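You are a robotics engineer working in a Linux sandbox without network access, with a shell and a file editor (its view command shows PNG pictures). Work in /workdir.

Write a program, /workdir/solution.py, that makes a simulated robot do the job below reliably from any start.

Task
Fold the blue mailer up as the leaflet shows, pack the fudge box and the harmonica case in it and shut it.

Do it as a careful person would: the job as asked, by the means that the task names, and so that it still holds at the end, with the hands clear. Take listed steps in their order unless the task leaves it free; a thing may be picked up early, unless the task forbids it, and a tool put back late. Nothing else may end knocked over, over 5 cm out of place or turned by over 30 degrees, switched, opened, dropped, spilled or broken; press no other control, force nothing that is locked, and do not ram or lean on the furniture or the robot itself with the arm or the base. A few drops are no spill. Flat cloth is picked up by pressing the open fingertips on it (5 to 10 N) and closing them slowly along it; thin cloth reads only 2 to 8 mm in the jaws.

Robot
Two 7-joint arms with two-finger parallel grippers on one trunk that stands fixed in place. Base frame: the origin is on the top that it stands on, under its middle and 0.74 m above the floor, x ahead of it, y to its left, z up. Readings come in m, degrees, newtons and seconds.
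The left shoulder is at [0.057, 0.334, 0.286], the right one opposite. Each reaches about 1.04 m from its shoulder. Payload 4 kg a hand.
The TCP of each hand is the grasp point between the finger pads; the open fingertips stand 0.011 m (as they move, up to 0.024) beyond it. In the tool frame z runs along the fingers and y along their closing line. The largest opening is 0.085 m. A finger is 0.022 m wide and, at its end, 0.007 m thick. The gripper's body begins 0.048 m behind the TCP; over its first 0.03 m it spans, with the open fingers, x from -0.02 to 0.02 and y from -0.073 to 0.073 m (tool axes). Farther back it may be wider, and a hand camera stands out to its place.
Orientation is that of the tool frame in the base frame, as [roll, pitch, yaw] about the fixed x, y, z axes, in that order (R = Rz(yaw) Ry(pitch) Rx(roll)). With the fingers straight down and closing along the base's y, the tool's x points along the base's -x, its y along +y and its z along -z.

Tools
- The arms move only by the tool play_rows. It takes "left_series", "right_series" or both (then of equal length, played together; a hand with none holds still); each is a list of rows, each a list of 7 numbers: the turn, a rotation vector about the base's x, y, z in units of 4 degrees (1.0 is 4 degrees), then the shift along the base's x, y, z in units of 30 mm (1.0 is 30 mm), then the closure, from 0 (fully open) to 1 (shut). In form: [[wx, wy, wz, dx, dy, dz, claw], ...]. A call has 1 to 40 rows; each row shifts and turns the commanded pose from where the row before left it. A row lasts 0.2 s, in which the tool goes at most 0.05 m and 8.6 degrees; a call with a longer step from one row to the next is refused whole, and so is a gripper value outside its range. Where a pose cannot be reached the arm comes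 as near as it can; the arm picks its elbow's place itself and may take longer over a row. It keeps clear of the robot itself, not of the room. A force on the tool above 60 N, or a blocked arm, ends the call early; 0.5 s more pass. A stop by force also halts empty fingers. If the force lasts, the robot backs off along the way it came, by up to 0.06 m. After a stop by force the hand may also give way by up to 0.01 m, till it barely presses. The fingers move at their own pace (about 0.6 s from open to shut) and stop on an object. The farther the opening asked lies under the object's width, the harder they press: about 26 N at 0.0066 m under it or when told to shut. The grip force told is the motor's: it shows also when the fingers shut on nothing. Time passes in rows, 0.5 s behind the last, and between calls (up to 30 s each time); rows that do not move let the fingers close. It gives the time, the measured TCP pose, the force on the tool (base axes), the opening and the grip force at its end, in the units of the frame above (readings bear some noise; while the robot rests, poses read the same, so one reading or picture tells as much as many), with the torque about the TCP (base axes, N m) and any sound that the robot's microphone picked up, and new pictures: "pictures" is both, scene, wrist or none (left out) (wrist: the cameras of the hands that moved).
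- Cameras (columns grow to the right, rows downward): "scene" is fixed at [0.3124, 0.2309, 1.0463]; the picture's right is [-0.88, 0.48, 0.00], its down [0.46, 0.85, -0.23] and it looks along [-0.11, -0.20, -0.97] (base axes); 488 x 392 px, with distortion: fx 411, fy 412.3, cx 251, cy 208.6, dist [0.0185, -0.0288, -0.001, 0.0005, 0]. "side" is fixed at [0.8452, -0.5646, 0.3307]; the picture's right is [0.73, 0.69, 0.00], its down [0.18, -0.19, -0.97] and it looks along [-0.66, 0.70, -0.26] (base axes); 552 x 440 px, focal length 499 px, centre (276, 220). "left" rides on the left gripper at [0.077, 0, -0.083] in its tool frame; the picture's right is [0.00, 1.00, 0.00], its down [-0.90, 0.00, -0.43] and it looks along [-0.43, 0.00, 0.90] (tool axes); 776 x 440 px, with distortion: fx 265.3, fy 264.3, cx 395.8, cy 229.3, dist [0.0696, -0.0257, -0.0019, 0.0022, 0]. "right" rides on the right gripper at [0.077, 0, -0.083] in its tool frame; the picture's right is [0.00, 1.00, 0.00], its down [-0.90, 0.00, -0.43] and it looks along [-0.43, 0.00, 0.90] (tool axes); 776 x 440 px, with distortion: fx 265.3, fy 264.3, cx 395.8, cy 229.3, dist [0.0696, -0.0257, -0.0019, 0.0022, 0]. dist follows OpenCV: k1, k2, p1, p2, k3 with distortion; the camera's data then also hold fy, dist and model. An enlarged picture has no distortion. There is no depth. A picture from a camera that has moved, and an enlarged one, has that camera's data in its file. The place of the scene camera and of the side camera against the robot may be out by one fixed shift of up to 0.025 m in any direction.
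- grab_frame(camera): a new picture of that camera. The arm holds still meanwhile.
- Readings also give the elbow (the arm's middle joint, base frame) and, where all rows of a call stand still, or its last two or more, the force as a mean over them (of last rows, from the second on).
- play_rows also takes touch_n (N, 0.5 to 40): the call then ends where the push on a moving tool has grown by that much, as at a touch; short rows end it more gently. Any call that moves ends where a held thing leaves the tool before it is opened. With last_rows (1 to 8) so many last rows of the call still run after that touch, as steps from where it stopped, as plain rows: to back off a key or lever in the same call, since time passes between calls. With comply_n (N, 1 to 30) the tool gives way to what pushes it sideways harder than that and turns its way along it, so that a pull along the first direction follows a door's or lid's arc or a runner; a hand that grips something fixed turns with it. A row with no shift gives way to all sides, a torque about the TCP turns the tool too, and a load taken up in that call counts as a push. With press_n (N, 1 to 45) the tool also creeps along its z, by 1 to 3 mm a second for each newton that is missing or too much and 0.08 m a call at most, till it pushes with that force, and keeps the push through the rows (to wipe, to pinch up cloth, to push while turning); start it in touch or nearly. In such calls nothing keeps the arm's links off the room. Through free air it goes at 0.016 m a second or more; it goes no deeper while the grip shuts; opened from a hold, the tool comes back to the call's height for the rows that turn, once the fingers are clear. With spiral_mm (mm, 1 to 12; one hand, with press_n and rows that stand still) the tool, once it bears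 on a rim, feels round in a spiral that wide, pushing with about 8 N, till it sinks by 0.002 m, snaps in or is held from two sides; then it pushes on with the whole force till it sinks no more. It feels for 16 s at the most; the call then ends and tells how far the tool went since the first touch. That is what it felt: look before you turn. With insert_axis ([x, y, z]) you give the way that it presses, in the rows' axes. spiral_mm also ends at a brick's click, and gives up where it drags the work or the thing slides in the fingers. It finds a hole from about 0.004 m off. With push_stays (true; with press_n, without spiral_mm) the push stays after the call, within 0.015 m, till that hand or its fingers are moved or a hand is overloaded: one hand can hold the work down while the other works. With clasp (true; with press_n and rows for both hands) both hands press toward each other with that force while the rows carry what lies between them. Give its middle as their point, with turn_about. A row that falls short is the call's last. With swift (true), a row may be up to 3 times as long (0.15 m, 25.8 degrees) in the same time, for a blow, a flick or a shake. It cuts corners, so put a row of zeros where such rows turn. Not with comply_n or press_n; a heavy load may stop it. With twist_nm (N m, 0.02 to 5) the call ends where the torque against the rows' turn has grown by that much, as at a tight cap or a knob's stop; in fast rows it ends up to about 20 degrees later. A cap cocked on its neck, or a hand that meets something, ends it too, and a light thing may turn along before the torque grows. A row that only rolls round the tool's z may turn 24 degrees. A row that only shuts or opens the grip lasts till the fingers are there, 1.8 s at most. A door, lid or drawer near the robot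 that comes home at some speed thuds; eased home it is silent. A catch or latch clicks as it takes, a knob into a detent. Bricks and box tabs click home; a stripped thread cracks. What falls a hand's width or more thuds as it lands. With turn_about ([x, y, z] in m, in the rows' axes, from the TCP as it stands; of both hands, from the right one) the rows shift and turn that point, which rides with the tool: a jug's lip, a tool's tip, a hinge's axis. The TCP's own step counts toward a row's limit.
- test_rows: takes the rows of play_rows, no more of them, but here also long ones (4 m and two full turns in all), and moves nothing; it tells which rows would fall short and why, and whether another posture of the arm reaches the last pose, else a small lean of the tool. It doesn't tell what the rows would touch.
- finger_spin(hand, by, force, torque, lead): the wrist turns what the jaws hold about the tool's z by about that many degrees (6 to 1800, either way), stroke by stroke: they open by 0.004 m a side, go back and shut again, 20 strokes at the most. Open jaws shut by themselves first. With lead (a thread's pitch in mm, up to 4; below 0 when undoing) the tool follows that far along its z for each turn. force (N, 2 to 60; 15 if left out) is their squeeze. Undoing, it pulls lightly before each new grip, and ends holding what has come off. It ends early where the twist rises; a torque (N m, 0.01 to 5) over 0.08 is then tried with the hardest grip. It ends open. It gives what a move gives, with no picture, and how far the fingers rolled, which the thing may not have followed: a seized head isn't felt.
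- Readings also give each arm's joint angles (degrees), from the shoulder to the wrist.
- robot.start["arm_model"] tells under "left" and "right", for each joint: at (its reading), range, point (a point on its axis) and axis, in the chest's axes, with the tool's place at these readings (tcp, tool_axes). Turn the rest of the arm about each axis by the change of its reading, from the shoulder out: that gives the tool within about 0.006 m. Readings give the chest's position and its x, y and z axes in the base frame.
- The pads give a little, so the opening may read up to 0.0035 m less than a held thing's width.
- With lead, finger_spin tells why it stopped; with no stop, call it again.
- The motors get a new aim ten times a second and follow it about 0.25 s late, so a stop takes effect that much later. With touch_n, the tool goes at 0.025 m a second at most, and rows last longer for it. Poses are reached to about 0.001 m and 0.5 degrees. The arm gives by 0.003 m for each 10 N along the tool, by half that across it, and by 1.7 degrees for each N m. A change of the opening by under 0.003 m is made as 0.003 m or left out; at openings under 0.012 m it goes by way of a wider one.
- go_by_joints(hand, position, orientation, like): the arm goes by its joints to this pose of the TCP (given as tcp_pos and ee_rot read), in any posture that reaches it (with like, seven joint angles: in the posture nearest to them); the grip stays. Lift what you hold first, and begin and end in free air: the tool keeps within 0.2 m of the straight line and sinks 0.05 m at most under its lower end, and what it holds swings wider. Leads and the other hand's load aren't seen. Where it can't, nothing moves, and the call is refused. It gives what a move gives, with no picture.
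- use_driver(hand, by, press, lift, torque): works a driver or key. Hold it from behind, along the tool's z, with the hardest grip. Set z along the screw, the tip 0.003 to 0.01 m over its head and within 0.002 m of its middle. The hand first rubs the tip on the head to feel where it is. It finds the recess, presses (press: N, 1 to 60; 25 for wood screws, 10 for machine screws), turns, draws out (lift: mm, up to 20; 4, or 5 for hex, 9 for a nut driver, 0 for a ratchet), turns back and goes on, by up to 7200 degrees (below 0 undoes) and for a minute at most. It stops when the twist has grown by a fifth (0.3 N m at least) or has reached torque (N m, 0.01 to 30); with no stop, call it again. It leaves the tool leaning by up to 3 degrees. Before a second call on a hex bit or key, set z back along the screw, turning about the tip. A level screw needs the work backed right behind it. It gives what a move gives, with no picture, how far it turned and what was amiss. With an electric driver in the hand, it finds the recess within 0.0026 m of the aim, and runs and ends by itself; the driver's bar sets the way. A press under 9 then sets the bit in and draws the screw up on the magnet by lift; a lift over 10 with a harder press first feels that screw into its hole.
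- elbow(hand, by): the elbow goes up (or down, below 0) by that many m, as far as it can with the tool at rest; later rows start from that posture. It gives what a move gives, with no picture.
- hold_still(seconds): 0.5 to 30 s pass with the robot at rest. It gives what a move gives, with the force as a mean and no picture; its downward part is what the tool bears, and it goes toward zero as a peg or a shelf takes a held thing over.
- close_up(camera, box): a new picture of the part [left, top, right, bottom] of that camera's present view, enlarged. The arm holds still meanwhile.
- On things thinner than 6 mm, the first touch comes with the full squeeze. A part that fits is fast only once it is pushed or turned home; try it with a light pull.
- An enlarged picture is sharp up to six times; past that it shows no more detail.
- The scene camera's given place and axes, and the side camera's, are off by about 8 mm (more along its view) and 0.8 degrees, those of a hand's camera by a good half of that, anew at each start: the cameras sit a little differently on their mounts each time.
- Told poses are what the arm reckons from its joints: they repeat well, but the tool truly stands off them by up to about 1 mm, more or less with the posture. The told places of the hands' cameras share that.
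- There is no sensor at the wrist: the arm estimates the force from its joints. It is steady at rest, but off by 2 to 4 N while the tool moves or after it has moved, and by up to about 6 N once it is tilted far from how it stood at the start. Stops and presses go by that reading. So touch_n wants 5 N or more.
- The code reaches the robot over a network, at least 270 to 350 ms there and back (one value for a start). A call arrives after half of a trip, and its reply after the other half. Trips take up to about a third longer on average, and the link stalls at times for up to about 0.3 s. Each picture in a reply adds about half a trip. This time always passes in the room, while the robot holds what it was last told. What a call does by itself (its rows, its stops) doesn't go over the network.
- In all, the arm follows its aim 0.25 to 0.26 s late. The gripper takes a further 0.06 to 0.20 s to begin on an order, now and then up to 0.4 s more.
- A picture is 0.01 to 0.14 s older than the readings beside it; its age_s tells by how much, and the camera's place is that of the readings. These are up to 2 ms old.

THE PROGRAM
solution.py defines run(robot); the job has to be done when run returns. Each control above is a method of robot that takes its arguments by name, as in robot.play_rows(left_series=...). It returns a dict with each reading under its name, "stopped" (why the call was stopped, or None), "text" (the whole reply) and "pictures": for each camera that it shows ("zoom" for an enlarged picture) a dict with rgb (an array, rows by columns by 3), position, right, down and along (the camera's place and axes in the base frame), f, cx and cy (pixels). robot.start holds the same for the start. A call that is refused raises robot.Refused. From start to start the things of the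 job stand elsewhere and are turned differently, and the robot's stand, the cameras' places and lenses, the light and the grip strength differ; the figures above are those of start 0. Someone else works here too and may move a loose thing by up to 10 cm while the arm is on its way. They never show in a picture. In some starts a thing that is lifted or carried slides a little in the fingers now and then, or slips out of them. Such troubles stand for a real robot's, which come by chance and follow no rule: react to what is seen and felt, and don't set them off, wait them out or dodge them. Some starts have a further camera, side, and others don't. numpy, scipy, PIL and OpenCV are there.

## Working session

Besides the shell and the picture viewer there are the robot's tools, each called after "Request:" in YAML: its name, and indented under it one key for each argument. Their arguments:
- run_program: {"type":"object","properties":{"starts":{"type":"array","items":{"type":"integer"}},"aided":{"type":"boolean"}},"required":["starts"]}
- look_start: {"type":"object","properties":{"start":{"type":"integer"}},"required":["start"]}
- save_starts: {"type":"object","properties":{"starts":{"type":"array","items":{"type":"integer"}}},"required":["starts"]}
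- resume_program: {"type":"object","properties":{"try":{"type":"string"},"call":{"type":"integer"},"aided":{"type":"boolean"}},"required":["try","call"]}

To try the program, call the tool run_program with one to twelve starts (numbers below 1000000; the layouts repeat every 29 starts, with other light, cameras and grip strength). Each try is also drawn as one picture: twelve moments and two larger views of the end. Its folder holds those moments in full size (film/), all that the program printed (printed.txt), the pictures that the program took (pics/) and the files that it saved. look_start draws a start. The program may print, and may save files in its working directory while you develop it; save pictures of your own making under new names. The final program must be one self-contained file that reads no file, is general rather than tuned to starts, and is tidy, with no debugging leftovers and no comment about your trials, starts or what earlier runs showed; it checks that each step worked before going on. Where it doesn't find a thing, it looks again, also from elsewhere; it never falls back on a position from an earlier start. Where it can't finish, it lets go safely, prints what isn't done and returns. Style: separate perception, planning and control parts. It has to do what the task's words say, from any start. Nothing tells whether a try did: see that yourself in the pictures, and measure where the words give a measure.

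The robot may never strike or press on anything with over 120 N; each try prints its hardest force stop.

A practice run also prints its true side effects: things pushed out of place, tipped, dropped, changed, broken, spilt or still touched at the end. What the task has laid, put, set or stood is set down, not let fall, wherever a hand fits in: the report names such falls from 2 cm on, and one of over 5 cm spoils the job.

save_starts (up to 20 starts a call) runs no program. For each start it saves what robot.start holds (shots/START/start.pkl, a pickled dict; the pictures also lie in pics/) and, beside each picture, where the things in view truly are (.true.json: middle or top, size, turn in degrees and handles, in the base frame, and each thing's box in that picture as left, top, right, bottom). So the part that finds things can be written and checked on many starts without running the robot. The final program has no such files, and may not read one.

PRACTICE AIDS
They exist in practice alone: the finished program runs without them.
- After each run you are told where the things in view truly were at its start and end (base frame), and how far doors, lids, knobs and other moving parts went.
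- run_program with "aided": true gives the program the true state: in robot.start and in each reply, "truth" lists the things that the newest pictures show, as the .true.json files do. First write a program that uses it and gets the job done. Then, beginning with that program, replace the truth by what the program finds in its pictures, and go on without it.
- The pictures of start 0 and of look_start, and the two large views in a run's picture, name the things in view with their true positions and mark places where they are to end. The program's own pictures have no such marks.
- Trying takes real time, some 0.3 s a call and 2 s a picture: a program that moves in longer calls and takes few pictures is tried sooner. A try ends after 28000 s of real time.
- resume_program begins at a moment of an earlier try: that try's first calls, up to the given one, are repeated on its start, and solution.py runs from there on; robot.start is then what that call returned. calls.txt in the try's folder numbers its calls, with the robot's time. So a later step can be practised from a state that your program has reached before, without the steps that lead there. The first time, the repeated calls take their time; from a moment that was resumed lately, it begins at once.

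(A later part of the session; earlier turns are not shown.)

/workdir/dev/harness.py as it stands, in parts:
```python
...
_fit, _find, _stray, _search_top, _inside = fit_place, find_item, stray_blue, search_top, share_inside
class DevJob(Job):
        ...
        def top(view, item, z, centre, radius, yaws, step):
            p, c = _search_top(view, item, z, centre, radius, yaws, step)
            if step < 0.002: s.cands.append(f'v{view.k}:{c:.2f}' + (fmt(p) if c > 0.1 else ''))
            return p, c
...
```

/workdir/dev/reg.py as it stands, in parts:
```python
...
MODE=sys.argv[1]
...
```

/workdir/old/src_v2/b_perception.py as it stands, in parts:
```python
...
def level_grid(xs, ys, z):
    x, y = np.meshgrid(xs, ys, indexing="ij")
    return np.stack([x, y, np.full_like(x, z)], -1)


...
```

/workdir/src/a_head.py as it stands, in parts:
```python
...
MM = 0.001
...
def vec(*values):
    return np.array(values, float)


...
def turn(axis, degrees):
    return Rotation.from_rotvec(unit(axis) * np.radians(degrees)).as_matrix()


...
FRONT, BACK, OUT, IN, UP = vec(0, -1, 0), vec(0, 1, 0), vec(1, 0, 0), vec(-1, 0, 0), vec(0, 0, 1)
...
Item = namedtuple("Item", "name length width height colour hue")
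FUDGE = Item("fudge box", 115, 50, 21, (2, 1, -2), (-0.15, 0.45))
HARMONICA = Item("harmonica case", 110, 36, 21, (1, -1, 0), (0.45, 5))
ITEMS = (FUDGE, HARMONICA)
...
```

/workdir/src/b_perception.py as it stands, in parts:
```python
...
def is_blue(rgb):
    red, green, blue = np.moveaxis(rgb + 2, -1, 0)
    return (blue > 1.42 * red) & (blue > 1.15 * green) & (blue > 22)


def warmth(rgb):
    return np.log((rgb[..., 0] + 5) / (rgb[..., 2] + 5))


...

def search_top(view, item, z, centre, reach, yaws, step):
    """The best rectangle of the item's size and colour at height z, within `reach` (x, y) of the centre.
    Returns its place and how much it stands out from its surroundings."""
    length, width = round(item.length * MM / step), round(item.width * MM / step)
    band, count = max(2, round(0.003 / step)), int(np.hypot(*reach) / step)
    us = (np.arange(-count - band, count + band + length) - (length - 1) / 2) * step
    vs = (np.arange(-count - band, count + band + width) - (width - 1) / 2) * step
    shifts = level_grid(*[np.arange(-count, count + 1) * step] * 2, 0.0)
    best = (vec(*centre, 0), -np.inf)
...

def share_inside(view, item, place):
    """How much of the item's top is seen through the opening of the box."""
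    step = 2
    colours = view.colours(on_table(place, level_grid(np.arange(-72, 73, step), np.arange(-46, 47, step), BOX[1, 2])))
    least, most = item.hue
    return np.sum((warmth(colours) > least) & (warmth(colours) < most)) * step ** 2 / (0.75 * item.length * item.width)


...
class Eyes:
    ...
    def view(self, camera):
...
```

```bash
cd /workdir && cat dev/harness.py dev/reg.py build.sh lg.sh exp.sh; nproc; ls runs | tail -30
```

```text
# ---- development harness
import builtins, pickle, time as _time
P = globals().get('P', {}); STATE = globals().get('STATE')
np.set_printoptions(precision=3, suppress=True, linewidth=200)
def log(*a):
    with open('log.txt', 'a') as f: builtins.print(*a, file=f)
def print(*a): log('PRINT', *a)
ab = lambda n: ''.join(w[0] for w in n.split()).upper() if ' ' in n else n
class Tap:
    """Wraps the robot: counts calls, keeps the truth and the odd texts."""
    def __init__(s, robot): s.r = robot; s.start = robot.start; s.Refused = robot.Refused; s.truth = {}; s.fresh = set(); s.n = 0; s.prev = {}; s.t = 0; s.note('start', robot.start)
    def note(s, name, r):
        t = r.get('truth'); s.t = r.get('time', s.t)
        if t:
            t = t['things'] if isinstance(t, dict) else t
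            s.fresh = {x['name'].replace('blue mailer ', '') for x in t}
            for x in t:
                o = s.truth.get(x['name'].replace('blue mailer ', ''))
                if o and x['name'] in ('blue mailer', 'fudge box', 'harmonica case') and not getattr(s.job, 'carried', None) and np.linalg.norm(np.subtract(x['centre'], o['centre'])) > 0.012:
                    log(f"   #{s.n} MOVED {x['name']} {o['centre']}/{o['yaw']:.0f} -> {x['centre']}/{x['yaw']:.0f}/{x.get('tilt')}")
                s.truth[x['name'].replace('blue mailer ', '')] = x
        ex = [l for l in r.get('text', '').split('\n') if l and not l.startswith(('time:', 'left_', 'right_', 'chest ', 'left joints', 'right joints', 'stops so far', 'truth'))]
        if ex and name in ('play_rows', 'go_by_joints', 'test_rows') and not (len(ex) == 1 and 'left the tool' in ex[0] and not getattr(s.job, 'carried', None)): log(f'   #{s.n} {name}:', ' / '.join(ex)[:P.get('txt', 260)])
    def __getattr__(s, name):
        def call(**kw):
            r = getattr(s.r, name)(**kw); s.n += 1; s.note(name, r); return r
        return call
    def pose(s, name):
        m = s.truth.get(name); return None if m is None else vec(m['centre'][0], m['centre'][1], m['yaw'])
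    def state(s, all=False):
        m = s.truth.get('blue mailer')
        if not m: return ''
        A = {ab(n): s.truth[n]['now'] for n in sorted(s.fresh) if 'now' in s.truth[n]}
        ch = {k: v for k, v in A.items() if abs(v - s.prev.get(k, 0)) > 2.4 or (all and abs(v) > 1.4)}; s.prev.update(ch)
        return f"M={','.join(str(round(x * 1000)) for x in m['centre'])}/{m['yaw']:.0f}/{m.get('tilt')} " + ' '.join(f'{k}={v:.0f}' for k, v in ch.items())
fmt = lambda p: 'None' if p is None else f'({p[0] * 1000:.1f},{p[1] * 1000:.1f},{p[2]:.1f})'
def err(tap, name, p, period=360):
    t = tap.pose(name)
    if t is None or p is None or name not in tap.fresh: return ''
    d = p - t; d[2] = (d[2] + period / 2) % period - period / 2; return ' err' + fmt(d)
_fit, _find, _stray, _search_top, _inside = fit_place, find_item, stray_blue, search_top, share_inside
class DevJob(Job):
    def __init__(s, robot):
        s.sim = type(robot).__name__ == 'Sim'; s.tap = tap = Tap(robot); tap.job = s; s.shots = []; s.k = 0; s.tag = ''
        if 'left_tcp_pos' not in tap.start: tap.start = tap.hold_still(seconds=0.5)
        Job.__init__(s, tap); G = globals(); view, move = s.eyes.view, s.hands.move
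        def logged_move(left=(), right=(), **kw):
            try: return move(left, right, **kw)
            finally:
                H = s.hands; who = ('L' if left else '') + ('R' if right else '')
                if s.sim or P.get('moves', 1) and (min([p.p[2] for p in list(left) + list(right)]) < 0.15):
                    log(f"  #{tap.n} t={tap.t:.0f} {who}", ' '.join(h[0] + str(np.round(H.force(h)).astype(int).tolist()).replace(' ', '') + f'w{H.opening(h):.1f}' for h in HANDS), tap.state() if s.sim or P.get('live') else '')
                if s.sim:
                    r = robot; T = {k: v for k, v in r.touch.items() if P.get('pads') or 'pad' not in k}
                    if T or r.warn: log('        ', ' '.join(f'{k}={v:.0f}' for k, v in T.items()), '| !', ' '.join(f'{k}={v:.0f}' for k, v in r.warn.items()))
                    r.reset_log()
        s.hands.move = logged_move
        if s.sim:
            class V:
                def blue_share(v, p): return 0
            s.eyes.view = lambda cam: V()
            G.update(search_near=lambda *a: None, fit_place=lambda *a: (tap.pose('blue mailer') + P.get('bias', 0), 1), search_blank=lambda v: tap.pose('blue mailer'), table_edge=lambda v: robot.edge,
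                     find_item=lambda v, item, *a: tap.pose(item.name), stray_blue=lambda *a: 0, share_inside=lambda *a: 1, box_edges=lambda *a: None)
            return
        def saved_view(cam):
            v = view(cam); s.k += 1; v.k = s.k
            pic = dict(v.picture); pic['rgb'] = cv2.imencode('.png', np.asarray(pic['rgb']))[1].tobytes()
            pickle.dump(dict(cam=cam, pic=pic, mount=v.mount.copy(), mask=np.packbits(np.isnan(v.rgb[..., 0])), truth=dict(tap.truth), place=s.place, tag=s.tag,
                             poses={h: vars(s.hands.measured(h)) for h in HANDS}), open(f'view{s.k:03d}.pkl', 'wb'))
            log(f'  #{tap.n} view{s.k} {cam}', tap.state()); return v
        s.eyes.view = saved_view
        def fit(sights, place, *a):
            p, share = _fit(sights, place, *a); log(f'     fit {fmt(p)} share {share:.2f}' + err(tap, 'blue mailer', p))
            if P.get('true_box') and s.tag[:4] in ('turn', 'pack', 'shut', 'push') and 'ears' not in s.tag: return tap.pose('blue mailer'), 1
            return p, share
        def top(view, item, z, centre, radius, yaws, step):
            p, c = _search_top(view, item, z, centre, radius, yaws, step)
            if step < 0.002: s.cands.append(f'v{view.k}:{c:.2f}' + (fmt(p) if c > 0.1 else ''))
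            return p, c
        def find(views, item, *a):
            s.cands = []; p = _find(views, item, *a); log(f'     {item.name[:5]} {fmt(p)}' + err(tap, item.name, p, 180), *s.cands); return p
        def stray(view, place):
            x = _stray(view, place); log(f'     stray {x:.3f}'); return 0 if P.get('lenient') else x
        def inside(view, item, place):
            x = _inside(view, item, place); log(f'     inside {item.name[:5]} {x:.2f}'); return x
        G.update(share_inside=inside, fit_place=fit, find_item=find, stray_blue=stray, search_top=top)
    def require_bare(s, view, points, what):
        if not s.sim:
            x = view.blue_share(points); log(f'     bare {what}: blue {x:.2f} seen {np.isfinite(view.colours(points)[..., 0]).mean():.2f}')
            if not P.get('lenient'): Job.require_bare(s, view, points, what)
    def take_stock(s):
        try: Job.take_stock(s)
        finally: log('     edge', s.edge, 'mounts', {h: (s.eyes.mounts[h] * 1000).round(1).tolist() for h in HANDS}, 'q', [np.round(s.hands.reply[h + '_joint angles']).astype(int).tolist() for h in HANDS])
    def dump(s):
        pose = lambda p: (p.p.tolist(), p.axes.tolist(), float(p.opening), float(p.speed), float(p.pause))
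        return dict(t=s.tap.t, n=s.tap.n, place=None if s.place is None else s.place.tolist(), edge=s.edge, items={i.name: p.tolist() for i, p in s.items.items()}, mounts={c: m.tolist() for c, m in s.eyes.mounts.items()},
                    aim={h: pose(p) for h, p in s.hands.aim.items()}, holds={h: (getattr(f, '__name__', None), [pose(p) for p in path]) for h, (f, path) in s.holds.items()}, prev=s.tap.prev)
    def restore(s, d):
        pose = lambda a: Pose(np.array(a[0]), np.array(a[1]), *a[2:])
        s.place = None if d['place'] is None else np.array(d['place']); s.edge = d['edge']; s.items = {i: np.array(d['items'][i.name]) for i in ITEMS if i.name in d['items']}
        for c, m in d['mounts'].items(): s.eyes.mounts[c][:] = m
        s.hands.aim = {h: pose(a) for h, a in d['aim'].items()}; s.holds = {h: (globals().get(f), [pose(a) for a in path]) for h, (f, path) in d['holds'].items()}; s.tap.prev = d['prev']; s.tap.n = d['n']
    def steps(s):
        steps = Job.steps(s); a, b = P.get('from', 0), P.get('to', 99); s.names = [n for n, _ in steps]
        return steps[a:b + 1]
    def attempt(s, name, step):
        k = s.names.index(name); s.tag = name; log(f'== {k} {name} #{s.tap.n} t={s.tap.t:.0f}')
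        if not s.sim:
            with open('states.txt', 'a') as f: builtins.print({k: s.dump()}, file=f)
        ok = Job.attempt(s, name, step, P.get('tries', 4))
        if s.sim: s.shots.append((name, s.tap.r.draw(*P.get('view', (50, 30, .7))))); s.saver(k + 1)
        return ok
def run(robot):
    job = DevJob(robot)
    if STATE: job.restore(STATE)
    try: job.run()
    except Exception:
        import traceback; log(traceback.format_exc())
    log('== end', f'#{job.tap.n} t={job.tap.t:.0f}', job.tap.state(True), {i.name: (job.tap.truth.get(i.name) or {}).get('centre') for i in ITEMS})
"""offline regression of the perception on saved views"""
import os; os.environ['OMP_NUM_THREADS']='1'; os.environ['OPENBLAS_NUM_THREADS']='1'
exec(open('/workdir/dev/vw.py').read().split("if __name__")[0])
import re, warnings; warnings.simplefilter('ignore'); cv2.setNumThreads(1)
from multiprocessing import Pool
def e3(p,T,per=360):
    e=p-T; e[2]=(e[2]+per/2)%per-per/2; return e*(1000,1000,1)
f3=lambda e:'(%.0f,%.0f,%.0f)'%tuple(e)
def one(folder):
    V=[load(f) for f in sorted(glob.glob(folder+'/view*.pkl'))]; out=[os.path.basename(folder)]
    mounts={h:np.zeros(6) for h in HANDS}; S=V[:6]
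    for v in S: v.mount=mounts[v.camera]
    sights=[(v,flat_edges(HALF_BLANK)) for v in S]; r,_=fit_place(sights,search_blank(S),.02); p,sh=fit_place(sights,r,.008,True)
    edge=table_edge(S[4:]); out.append(f'B{f3(e3(p,tpose(S[5],"blue mailer")))}{sh:.2f} e{edge*1000:.0f}')
    if 'i' in MODE:
      for item in ITEMS:
        T=tpose(S[5],item.name); c=[]
        for v in S[2:]:
            r,_=search_top(v,item,.021,((edge-.05)/2,0),((edge+.05)/2,.56),range(0,180,6),.003); c.append(search_top(v,item,.021,r[:2],(.008,.008),r[2]+np.arange(-6,6.1),.001))
        p,s=max(c,key=lambda a:a[1]); bad=[s for q,s in c if np.hypot(*(q-T)[:2])>.02]
        out.append(f'{item.name[0]}{s:.2f}{f3(e3(p,T,180))}x{max(bad+[0]):.2f}')
    F,Bx,I,N,St,Ba=[],[],[],[],[],[]
    for k,v in enumerate(V):
        M=tpose(v,'blue mailer'); tag=v.d['tag']
        if v.d['place'] is None or v.camera not in HANDS: continue
        side=Side(v.d['place'],v.camera); at=lambda pose: np.linalg.norm(v.d['poses'][v.camera]['p']-pose.p)<.012
        T=v.d['truth']; nm=OTHER[v.camera]+' outer wall'
        if at(over_flap(side)) and not re.search('laying|wing',tag) and abs(T[nm].get('now',0))<3:
            s=[(v,flat_edges(FLAP_OUTLINE,[SIGN[v.camera]]))]; p,sh=fit_place(s,search_near(s,v.d['place'],.024),.006); F.append((*e3(p,M),sh))
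            if 'front wall' in tag: Ba.append(v.blue_share(side.patch((88,110),(-101,-95))))
            if 'back wall up' in tag: Ba.append(v.blue_share(side.patch((88,110),(92,98))))
            if 'rolling' in tag: Ba+= [v.blue_share(side.patch((98,114),ys)) for ys in ((-74,-64),(64,74))]
        if at(waiting(side)) and v.camera=='left' and k+1<len(V) and re.search('wing|pack|shut',tag):
            s=[(w,box_edges(w,v.d['place'])) for w in V[k:k+2]]; p,sh=fit_place(s,search_near(s,v.d['place'],.04),.006); Bx.append((*e3(p,M),sh))
            if 'shut' in tag and k+2==len(V): St=[stray_blue(w,p) for w in V[k:k+2]]
    for l in open(folder+'/log.txt'):
        m=re.match(r'     (fudge|harmo) (\S+).* v(\d+):',l)
        if m and l.count(' v')==1:
            item=FUDGE if m.group(1)=='fudge' else HARMONICA; v=V[int(m.group(3))-1]; T=tpose(v,item.name)
            if np.hypot(*(T-tpose(v,'blue mailer'))[:2])<.03 or 'i' not in MODE: continue
            r,_=search_top(v,item,.021,T[:2],(.11,.11),range(0,180,6),.003); p,c=search_top(v,item,.021,r[:2],(.008,.008),r[2]+np.arange(-6,6.1),.001); I.append((*e3(p,T,180),c))
    for v in V:
        if 'packing' in v.d['tag'] and np.linalg.norm(v.d['poses'][v.camera]['p'][:2]-v.d['place'][:2])<.03:
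            N.append('%.2f/%.2f'%tuple(share_inside(v,i,v.d['place']) for i in ITEMS))
    for n,A in (('flap',F),('box',Bx),('item',I)):
        if A: A=np.array(A); out.append(f'{n}({A[:,0].mean():.1f};{np.abs(A[:,0]).max():.1f},{np.abs(A[:,1]).max():.1f},{np.abs(A[:,2]).max():.1f}){A[:,3].min():.2f}')
    out+=N+['s%.3f'%max(St+[0]),'b%.2f'%max(Ba+[0])]
    return ' '.join(out)
MODE=sys.argv[1]
if __name__=='__main__':
    fs=sorted(f for a in sys.argv[2:] for f in glob.glob('/workdir/runs/'+a))
    with Pool(os.cpu_count()) as P:
        for l in P.imap(one,fs): print(l,flush=True)
#!/bin/bash
# build.sh "P-dict" [RUNFOLDER STEP]: builds solution.py with the harness; prints the call to resume from
cd /workdir; cat src/[a-e]*.py > solution.py
echo "P = ${1:-dict()}" >> solution.py
if [ -n "$2" ]; then python3 - $2 $3 <<'G'
import sys
from numpy import *
import numpy as np
S={}
for l in open(f'runs/{sys.argv[1]}/states.txt'): S.update(eval(l))
k=int(sys.argv[2]); open('solution.py','a').write(f"P['from'] = {k}\nSTATE = {S[k]!r}\n")
L=[l.split() for l in open(f'runs/{sys.argv[1]}/calls.txt')]
print('n',S[k]['n'],'t',S[k]['t'],[l for l in L if abs(float(l[1])-S[k]['t'])<1.5])
G
fi
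cat dev/harness.py >> solution.py
python3 -m py_compile solution.py && date
#!/bin/bash
# compact log
grep -v "view[0-9]* right" runs/$1/log.txt | uniq | awk '!(/^     fit/ && prev ~ /^     fit/) {if (prev != "") print prev} {prev=$0} END {print prev}' | cut -c1-${2:-230}
#!/bin/bash
# exp.sh FILE: builds solution.py with the harness and FILE's run()
cd /workdir; ./build.sh "${2:-dict()}" $3 $4; cat $1 >> solution.py; python3 -m py_compile solution.py
2
046_start24
047_start19
047_start2
047_start6
048_start2
049_start2
050_start2
050_start3
051_start12
051_start6
052_start29
052_start33
052_start38
052_start44
052_start50
052_start53
053_start53
054_start53
055_start60
055_start62
055_start64
055_start66
055_start68
055_start69
055_start71
055_start74
055_start76
055_start77
055_start80
055_start83
```

```bash
cd /workdir && sed -i 's/return (blue > 1.42 \* red) & (blue > 1.15 \* green) & (blue > 22)/return (blue > 1.27 * red) \& (blue > 1.1 * green) \& (blue > 22)/; s/(2, 1, -2), (-0.15, 0.45))/(2, 1, -2), (-0.15, 0.38))/; s/(1, -1, 0), (0.45, 5))/(1, -1, 0), (0.38, 5))/' src/*.py && grep -n "1.27\|0.38" src/*.py && time python3 dev/reg.py i "052_*" "055_*"
```

```text
src/a_head.py:86:FUDGE = Item("fudge box", 115, 50, 21, (2, 1, -2), (-0.15, 0.38))
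src/a_head.py:87:HARMONICA = Item("harmonica case", 110, 36, 21, (1, -1, 0), (0.38, 5))
src/b_perception.py:17:    return (blue > 1.27 * red) & (blue > 1.1 * green) & (blue > 22)
src/c_planning.py:136:    for y in (0.32, 0.35, 0.38, 0.41):
052_start29 B(0,0,-0)0.95 e374 f0.39(-1,1,0)x0.02 h0.33(2,-4,1)x0.02 flap(0.2;1.6,1.0,0.5)0.62 box(1.8;2.0,0.7,0.4)0.48 item(1.1;2.5,1.9,1.0)0.30 1.10/0.00 0.76/0.59 s0.000 b0.00
052_start33 B(0,-2,-0)0.97 e325 f0.46(1,1,0)x0.01 h0.28(-1,-5,0)x0.06 flap(0.1;0.7,0.8,0.7)0.94 box(0.0;1.8,0.8,0.6)0.60 item(0.3;2.2,2.0,1.0)0.29 1.13/0.00 0.89/0.37 s0.000 b0.00
052_start38 B(0,1,0)0.94 e375 f0.39(2,0,0)x0.06 h0.35(1,-22,-1)x0.35 flap(0.0;0.8,1.3,0.4)0.68 item(-0.3;0.3,1.4,0.0)0.51 s0.000 b0.00
052_start44 B(1,2,-0)0.93 e325 f0.32(-2,2,0)x0.03 h0.36(3,2,0)x0.02 flap(-0.2;1.1,1.1,0.5)0.70 box(-0.2;2.3,1.3,0.5)0.62 item(0.0;0.3,1.0,2.0)0.22 s0.000 b0.00
052_start50 B(1,-0,0)0.91 e224 f0.36(-0,-1,0)x0.00 h0.16(12,2,-17)x0.07 item(2.3;2.7,1.2,1.0)0.33 s0.000 b0.00
052_start53 B(0,-1,-0)0.95 e374 f0.22(-1,1,0)x0.05 h0.40(-2,-3,0)x0.02 flap(-0.5;1.4,0.9,0.4)0.96 item(0.0;0.0,1.0,0.0)0.31 s0.000 b0.00
055_start60 B(1,-1,-0)0.91 e374 f0.38(-0,0,0)x0.05 h0.37(2,-25,1)x0.37 flap(-0.4;0.8,1.0,0.7)0.68 box(-0.5;2.7,0.6,0.3)0.62 item(-0.5;1.7,2.2,0.0)0.18 1.10/0.00 0.62/0.84 s0.000 b0.00
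055_start62 B(-0,-1,-0)0.97 e325 f0.45(2,1,1)x0.02 h0.29(-3,-2,1)x0.06 flap(-0.7;1.7,1.1,0.5)0.68 box(1.1;1.7,0.5,0.2)0.60 item(-0.2;0.5,2.1,1.0)0.30 1.16/0.00 0.70/0.67 s0.000 b0.00
055_start64 B(1,0,-0)0.98 e325 f0.44(0,2,0)x0.00 h0.34(1,-3,1)x0.06 flap(-0.1;0.7,0.8,0.4)0.68 box(-0.0;1.8,0.9,0.4)0.62 item(0.1;1.8,2.6,0.0)0.34 1.14/0.00 0.88/0.47 s0.000 b0.00
055_start66 B(-1,-0,0)0.96 e373 f0.41(0,2,0)x0.02 h0.31(-2,-3,-1)x0.22 flap(-0.8;1.5,1.2,0.3)1.00 item(-1.0;1.0,2.0,0.0)0.25 s0.000 b0.00
055_start68 B(-0,-1,-0)0.96 e374 f0.49(1,2,0)x0.01 h0.31(2,-4,0)x0.06 flap(0.1;0.9,0.8,0.3)0.96 item(7.7;12.0,1.0,0.0)0.39 s0.000 b0.00
055_start69 B(0,-1,0)0.98 e325 f0.23(8,-1,0)x0.00 h0.15(4,-7,2)x0.12 s0.000 b0.00
055_start71 B(0,-2,-0)0.97 e325 f0.28(0,1,0)x0.02 h0.30(3,-5,0)x0.21 flap(-0.4;1.3,1.6,0.6)0.70 box(0.7;1.1,1.5,0.6)0.51 item(-0.1;1.9,1.3,1.0)0.26 1.18/0.00 0.77/0.48 s0.000 b0.00
055_start74 B(1,-0,-0)0.96 e324 f0.41(-1,3,-1)x0.02 h0.28(1,-4,0)x0.02 flap(0.0;1.0,1.2,0.3)0.66 box(2.0;2.4,1.3,0.5)0.45 item(0.9;3.9,2.0,1.0)0.36 1.11/0.00 0.88/0.32 s0.000 b0.00
055_start76 B(0,0,-0)0.97 e326 f0.51(1,1,0)x0.02 h0.31(-0,-2,1)x0.06 flap(-0.0;0.7,1.0,0.4)0.68 box(2.4;3.0,1.6,0.3)0.62 item(1.0;2.2,1.0,1.0)0.36 1.07/0.00 0.86/0.36 s0.000 b0.00
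055_start77 B(1,1,-0)0.89 e375 f0.46(-0,-1,-1)x0.03 h0.31(2,-2,0)x0.06 flap(0.7;1.6,1.3,0.5)0.62 box(-1.3;2.8,1.9,0.4)0.48 item(0.2;2.9,3.1,1.0)0.35 1.14/0.00 0.79/0.59 s0.000 b0.00
055_start80 B(-0,0,-0)0.93 e423 f0.39(-1,3,0)x0.13 h0.42(0,0,0)x0.02 flap(-0.4;1.0,2.1,0.5)0.68 box(-1.5;3.5,0.6,0.6)0.62 item(0.3;1.0,1.0,1.0)0.25 1.07/0.00 0.42/1.13 s0.000 b0.00
055_start83 B(0,-1,-0)0.88 e374 f0.38(-1,1,0)x0.06 h0.28(0,2,0)x0.02 flap(-0.3;1.2,4.3,0.5)0.92 box(0.4;1.8,0.8,0.7)0.47 item(2.7;7.2,3.0,0.0)0.38 1.06/0.00 0.52/0.93 s0.000 b0.00
real	2m44.969s
user	5m5.069s
sys	0m9.553s
```

```bash
cd /workdir && cat dev/vw.py; ./lg.sh 055_start69 200 | head -30; python3 dev/vw.py 055_start69 3,4,5,6 1.0 2
```

```text
"""offline helpers: load saved views"""
import sys, glob, pickle, cv2, numpy as np
exec(''.join(open(f).read() for f in sorted(glob.glob('/workdir/src/[a-c]*.py'))))
np.set_printoptions(precision=3, suppress=True, linewidth=200)
def load(path, mount=None):
    d = pickle.load(open(path, 'rb')); pic = dict(d['pic']); pic['rgb'] = cv2.imdecode(np.frombuffer(pic['rgb'], np.uint8), 1)
    h, w = pic['rgb'].shape[:2]; mask = np.unpackbits(d['mask'])[:h * w].reshape(h, w) > 0
    class V(View):
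        def cover(s, solids): return mask if solids == 'saved' else View.cover(s, solids)
    v = V(d['cam'], pic, d['mount'].copy() if mount is None else mount, 'saved'); v.d = d; return v
def tpose(v, name):
    m = v.d['truth'].get(name); return None if m is None else vec(m['centre'][0], m['centre'][1], m['yaw'])
def show(v, scale=1, mask=True):
    im = np.asarray(v.picture['rgb']).astype(float).copy()
    if mask: m = np.isnan(v.rgb[..., 0]); im[m] = im[m] * .6 + vec(70, 0, 70)
    return cv2.resize(np.clip(im, 0, 255).astype(np.uint8), None, fx=scale, fy=scale, interpolation=cv2.INTER_AREA if scale < 1 else cv2.INTER_CUBIC)
def sheet(ims, cols, name='/workdir/v/a.png'):
    h = max(i.shape[0] for i in ims); w = max(i.shape[1] for i in ims); rows = -(-len(ims) // cols)
    S = np.zeros((rows * h, cols * w, 3), np.uint8)
    for k, i in enumerate(ims): S[k // cols * h:k // cols * h + i.shape[0], k % cols * w:k % cols * w + i.shape[1]] = i
    cv2.imwrite(name, S[..., ::-1])
if __name__ == '__main__':
    folder = sys.argv[1]; ks = [int(k) for k in sys.argv[2].split(',')]; sc = float(sys.argv[3]) if len(sys.argv) > 3 else 1
    sheet([show(load(f'/workdir/runs/{folder}/view{k:03d}.pkl'), sc) for k in ks], int(sys.argv[4]) if len(sys.argv) > 4 else 2)
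== 0 laying the blank ready #0 t=0
  #4 view1 left M=164,186,2/82/0 
  #7 view3 left M=164,186,2/82/0 
  #10 view5 left M=164,186,2/82/0 
     fit (164.3,184.9,82.2) share 0.98 err(0.3,-1.1,0.2)
     fudge (24.4,46.4,76.0) err(12.4,182.4,-81.0) v3:0.31(24.4,46.4,76.0) v4:0.20(17.9,-137.0,141.0) v5:0.30(48.8,23.0,33.0) v6:0.25(17.4,-135.3,146.0)
     harmo (226.2,422.9,120.0) err(24.2,-56.1,-18.0) v3:0.22(205.9,470.9,141.0) v4:0.22(226.2,422.9,120.0) v5:0.19(205.7,462.8,152.0) v6:0.10(219.8,-472.3,174.0)
     edge 0.32414986413285163 mounts {'left': [-3.4, -1.1, 1.7, 3.2, -6.7, -7.8], 'right': [3.3, -1.4, -6.5, -0.8, -3.4, 4.1]} q [[33, -3, -8, 121, -1, 62, 49], [39, -3, -2, 121, 0, 62, 49]]
PRINT Trouble in laying the blank ready: there is no room for the fudge box
  #17 view7 left M=164,186,2/82/0 
     fit (164.7,184.9,82.2) share 0.43 err(0.7,-1.1,0.2)
  #22 view9 left M=164,186,2/82/0 
  #25 view11 left M=164,186,2/82/0 
  #28 view13 left M=164,186,2/82/0 
     fit (164.4,185.0,82.1) share 0.97 err(0.4,-1.0,0.1)
     fudge (29.1,42.0,95.0) err(17.1,178.0,-62.0) v11:0.31(24.2,44.4,74.0) v12:0.21(17.6,-136.9,141.0) v13:0.32(29.1,42.0,95.0) v14:0.26(17.4,-135.3,147.0)
     harmo (226.7,430.5,121.0) err(24.7,-48.5,-17.0) v11:0.20(207.0,472.6,144.0) v12:0.21(226.7,430.5,121.0) v13:0.20(206.5,462.2,151.0) v14:0.10(219.9,-471.3,174.0)
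     edge 0.32413935249815984 mounts {'left': [-3.8, -0.9, 1.6, 2.8, -7.8, -6.5], 'right': [3.0, -1.6, -6.5, -0.5, -4.1, 4.4]} q [[30, -3, -11, 121, 0, 62, 49], [33, -3, -8, 121, 0, 62, 50]]
PRINT Trouble in laying the blank ready: there is no room for the fudge box
  #35 view15 left M=164,186,2/82/0 
     fit (164.6,185.3,82.1) share 0.43 err(0.6,-0.7,0.1)
  #40 view17 left M=164,186,2/82/0 
  #43 view19 left M=164,186,2/82/0 
  #46 view21 left M=164,186,2/82/0 
     fit (164.4,185.1,82.2) share 0.98 err(0.4,-0.9,0.2)
     fudge (31.0,43.1,96.0) err(19.0,179.1,-61.0) v19:0.28(24.9,44.2,75.0) v20:0.22(17.8,-137.0,142.0) v21:0.32(31.0,43.1,96.0) v22:0.26(17.4,-135.3,147.0)
     harmo (227.3,429.7,121.0) err(25.3,-49.3,-17.0) v19:0.19(206.4,471.7,144.0) v20:0.20(227.3,429.7,121.0) v21:0.19(205.7,462.8,153.0) v22:0.10
     edge 0.32414021861190057 mounts {'left': [-3.6, -1.0, 1.6, 2.6, -7.1, -8.0], 'right': [3.2, -1.7, -6.2, -0.1, -3.3, 3.8]} q [[26, -3, -14, 121, -1, 62, 51], [30, -3, -12, 120, 0, 62, 49]]
PRINT Trouble in laying the blank ready: there is no room for the fudge box
PRINT Not done: laying the blank ready, lifting the front wall, creasing the back wall, standing the back wall up, standing the front wall up, turning in the left ears, turning in the right ears, roll
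```

View /workdir/v/a.png

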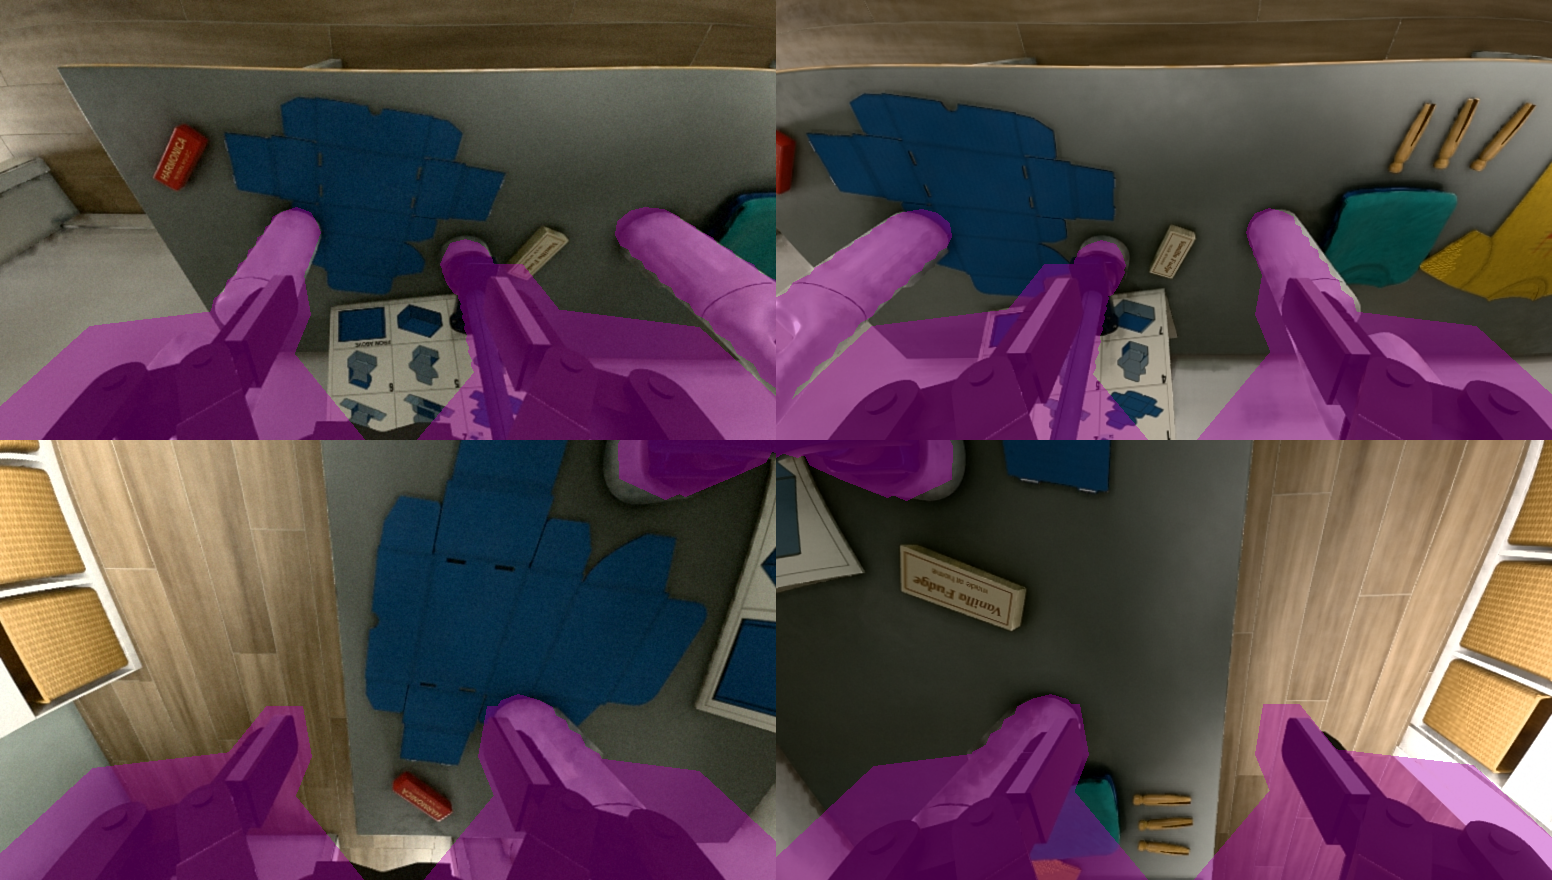

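```bash
cd /workdir && cp -r src old/src_055b && python3 - <<'E'
import re
s=open('src/b_perception.py').read()
old=s[s.index('def search_top'):s.index('def share_inside')]
new='''def search_top(view, item, centre, reach, yaws, step, flank=(0, 0, 0)):
    """The best rectangle of the item's size and colour at its height, within `reach` (x, y) of the centre.
    The item's own sides show beside it as far as `flank`. Returns its place and how much it stands out."""
    length, width = round(item.length * MM / step), round(item.width * MM / step)
    band, count = max(2, round(0.003 / step)), int(np.hypot(*reach) / step)
    margin = band + round(np.linalg.norm(flank) / step)
    us = (np.arange(-count - margin, count + margin + length) - (length - 1) / 2) * step
    vs = (np.arange(-count - margin, count + margin + width) - (width - 1) / 2) * step
    shifts = level_grid(*[np.arange(-count, count + 1) * step] * 2, 0.0)
    best = (vec(*centre, 0), -np.inf)
    for yaw in yaws:
        axes = turn(UP, yaw)
        colours = view.colours(level_grid(us, vs, 0.0) @ axes.T + vec(*centre, item.height * MM))
        seen, warm = np.isfinite(colours[..., 0]), warmth(colours)
        layers = (colours @ vec(*item.colour), colours.mean(-1), (warm > np.where(colours[..., 0] > 240, 0.02, 0.07)) & (warm < item.hue[1]), seen)
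        sums = [cv2.integral(np.where(seen, layer, 0).astype(float)) for layer in layers]

        def means(u, v, long, wide):
            u0, u1, v0, v1 = (slice(margin + k, margin + k + 2 * count + 1) for k in (u, u + long, v, v + wide))
            *totals, area = (s[u1, v1] - s[u0, v1] - s[u1, v0] + s[u0, v0] for s in sums)
            return np.where(area > 0.4 * long * wide, totals / np.maximum(area, 1), np.nan)

        def borders(gap, du=0, dv=0):
            return np.array([means(min(du, 0) - gap, 0, band, width)[0], means(max(du, 0) + gap + length - band, 0, band, width)[0],
                             means(0, min(dv, 0) - gap, length, band)[0], means(0, max(dv, 0) + gap + width - band, length, band)[0]])

        tint, light, alike = means(0, 0, length, width)
        du, dv, _ = np.round(flank @ axes / step).astype(int)
        steps = ((borders(0) + tint) / 2 - (borders(band) + borders(band, du, dv)) / 2) / (light + 25)
        steps[:2] = np.where(np.isnan(steps[:2]), 0.85 * np.minimum(steps[1::-1], steps[2:].min(0)), steps[:2])    # one end may be hidden
        steps = np.nan_to_num(steps, nan=-1.0)
        offsets = (shifts @ axes.T)[..., :2]
        allowed = (alike > 0.6) & np.all(np.abs(offsets) <= reach, -1)
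        score = np.where(allowed, (steps.min(0) + 0.5 * np.minimum(steps, 0.6).mean(0)) / 1.5, -1)
        i, j = np.unravel_index(score.argmax(), score.shape)
        if score[i, j] > best[1]:
            best = (vec(*(centre + offsets[i, j]), yaw), score[i, j])
    return best


def match_item(view, item, centre, reach):
    rough, _ = search_top(view, item, centre, reach, range(0, 180, 6), 0.003)
    flank = (view.position - rough) * (1, 1, 0) * item.height * MM / view.position[2]
    return search_top(view, item, rough[:2], (0.012, 0.012), rough[2] + np.arange(-8, 8.1, 1), 0.001, flank)


def find_item(views, item, centre, reach):
    """Where the item lies flat on the table, or None."""
    place, contrast = max((match_item(view, item, centre, reach) for view in views), key=lambda pair: pair[1])
    return place if contrast > 0.14 else None


'''
s=s.replace(old,new); open('src/b_perception.py','w').write(s)
r=open('dev/reg.py').read()
r=r.replace("r,_=search_top(v,item,.021,((edge-.05)/2,0),((edge+.05)/2,.56),range(0,180,6),.003); c.append(search_top(v,item,.021,r[:2],(.008,.008),r[2]+np.arange(-6,6.1),.001))","c.append(match_item(v,item,((edge-.05)/2,0),((edge+.05)/2,.56)))")
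r=r.replace("r,_=search_top(v,item,.021,T[:2],(.11,.11),range(0,180,6),.003); p,c=search_top(v,item,.021,r[:2],(.008,.008),r[2]+np.arange(-6,6.1),.001); I.append","p,c=match_item(v,item,T[:2],(.11,.11)); I.append")
r=r.replace("    F,Bx,I,N,St,Ba=[],[],[],[],[],[]\n    for k,v in enumerate(V):","    F,Bx,I,N,St,Ba=[],[],[],[],[],[]\n    for k,v in enumerate(V if 'I' not in MODE else []):").replace("    for v in V:\n        if 'packing'","    for v in (V if 'I' not in MODE else []):\n        if 'packing'")
open('dev/reg.py','w').write(r)
h=open('dev/harness.py').read()
h=h.replace("stray_blue, search_top, share_inside\n","stray_blue, match_item, share_inside\n").replace("""        def top(view, item, z, centre, radius, yaws, step):
            p, c = _search_top(view, item, z, centre, radius, yaws, step)
            if step < 0.002: s.cands""","""        def top(view, item, *a):
            p, c = _search_top(view, item, *a)
            s.cands""").replace("search_top=top","match_item=top")
open('dev/harness.py','w').write(h)
E
time python3 dev/reg.py iI "052_*" "055_*"
```

```text
052_start29 B(0,0,-0)0.95 e374 f0.42(-0,0,-1)x0.05 h0.46(-1,-2,0)x0.03 item(1.0;2.0,1.1,1.0)0.43 s0.000 b0.00
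052_start33 B(0,-2,-0)0.97 e325 f0.48(1,-0,0)x0.03 h0.45(-3,-3,0)x0.06 item(0.0;0.8,1.3,1.0)0.38 s0.000 b0.00
052_start38 B(0,1,0)0.94 e375 f0.45(2,-0,0)x0.07 h0.48(-3,-0,1)x0.42 item(-0.3;0.3,1.4,0.0)0.50 s0.000 b0.00
052_start44 B(1,2,-0)0.93 e325 f0.34(-2,2,0)x0.03 h0.52(2,2,0)x0.04 item(-0.3;1.0,1.0,1.0)0.22 s0.000 b0.00
052_start50 B(1,-0,0)0.91 e224 f0.41(-1,-1,0)x0.00 h0.25(14,4,-3)x0.07 item(1.8;2.7,1.2,1.0)0.33 s0.000 b0.00
052_start53 B(0,-1,-0)0.95 e374 f0.24(0,-0,0)x0.06 h0.49(-2,-1,0)x0.03 item(0.0;0.0,1.0,0.0)0.31 s0.000 b0.00
055_start60 B(1,-1,-0)0.91 e374 f0.40(-0,0,0)x0.07 h0.45(-2,-3,0)x0.42 item(-0.5;1.7,2.2,0.0)0.27 s0.000 b0.00
055_start62 B(-0,-1,-0)0.97 e325 f0.47(1,-0,1)x0.03 h0.47(-5,-1,1)x0.05 item(-0.3;1.2,1.4,1.0)0.40 s0.000 b0.00
055_start64 B(1,0,-0)0.98 e325 f0.48(-0,1,0)x0.01 h0.52(0,-3,0)x0.06 item(0.6;1.1,0.9,0.0)0.41 s0.000 b0.00
055_start66 B(-1,-0,0)0.96 e373 f0.48(-1,1,1)x0.01 h0.42(-3,-0,1)x0.06 item(-1.0;1.0,2.0,0.0)0.27 s0.000 b0.00
055_start68 B(-0,-1,-0)0.96 e374 f0.52(1,2,0)x0.01 h0.47(1,-2,0)x0.06 item(0.3;1.0,1.2,1.0)0.43 s0.000 b0.00
055_start69 B(0,-1,0)0.98 e325 f0.48(2,0,0)x0.01 h0.31(0,-3,0)x0.13 s0.000 b0.00
055_start71 B(0,-2,-0)0.97 e325 f0.31(-0,-0,0)x0.04 h0.47(2,-4,0)x0.21 item(-0.0;1.9,1.3,0.0)0.26 s0.000 b0.00
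055_start74 B(1,-0,-0)0.96 e324 f0.42(-1,3,-1)x0.02 h0.48(0,-2,0)x0.02 item(0.8;2.9,2.0,1.0)0.37 s0.000 b0.00
055_start76 B(0,0,-0)0.97 e326 f0.52(1,0,0)x0.03 h0.46(-1,-1,1)x0.06 item(0.8;1.2,1.1,1.0)0.42 s0.000 b0.00
055_start77 B(1,1,-0)0.89 e375 f0.47(-0,-1,-1)x0.00 h0.46(2,-1,0)x0.06 item(0.0;2.1,3.1,1.0)0.38 s0.000 b0.00
055_start80 B(-0,0,-0)0.93 e423 f0.40(-1,3,0)x0.12 h0.51(-1,1,0)x0.03 item(0.1;1.0,1.0,1.0)0.25 s0.000 b0.00
055_start83 B(0,-1,-0)0.88 e374 f0.40(-1,1,0)x0.07 h0.46(-1,3,0)x0.03 item(2.9;7.2,3.0,0.0)0.39 s0.000 b0.00
real	3m35.727s
user	5m57.415s
sys	0m50.711s
```

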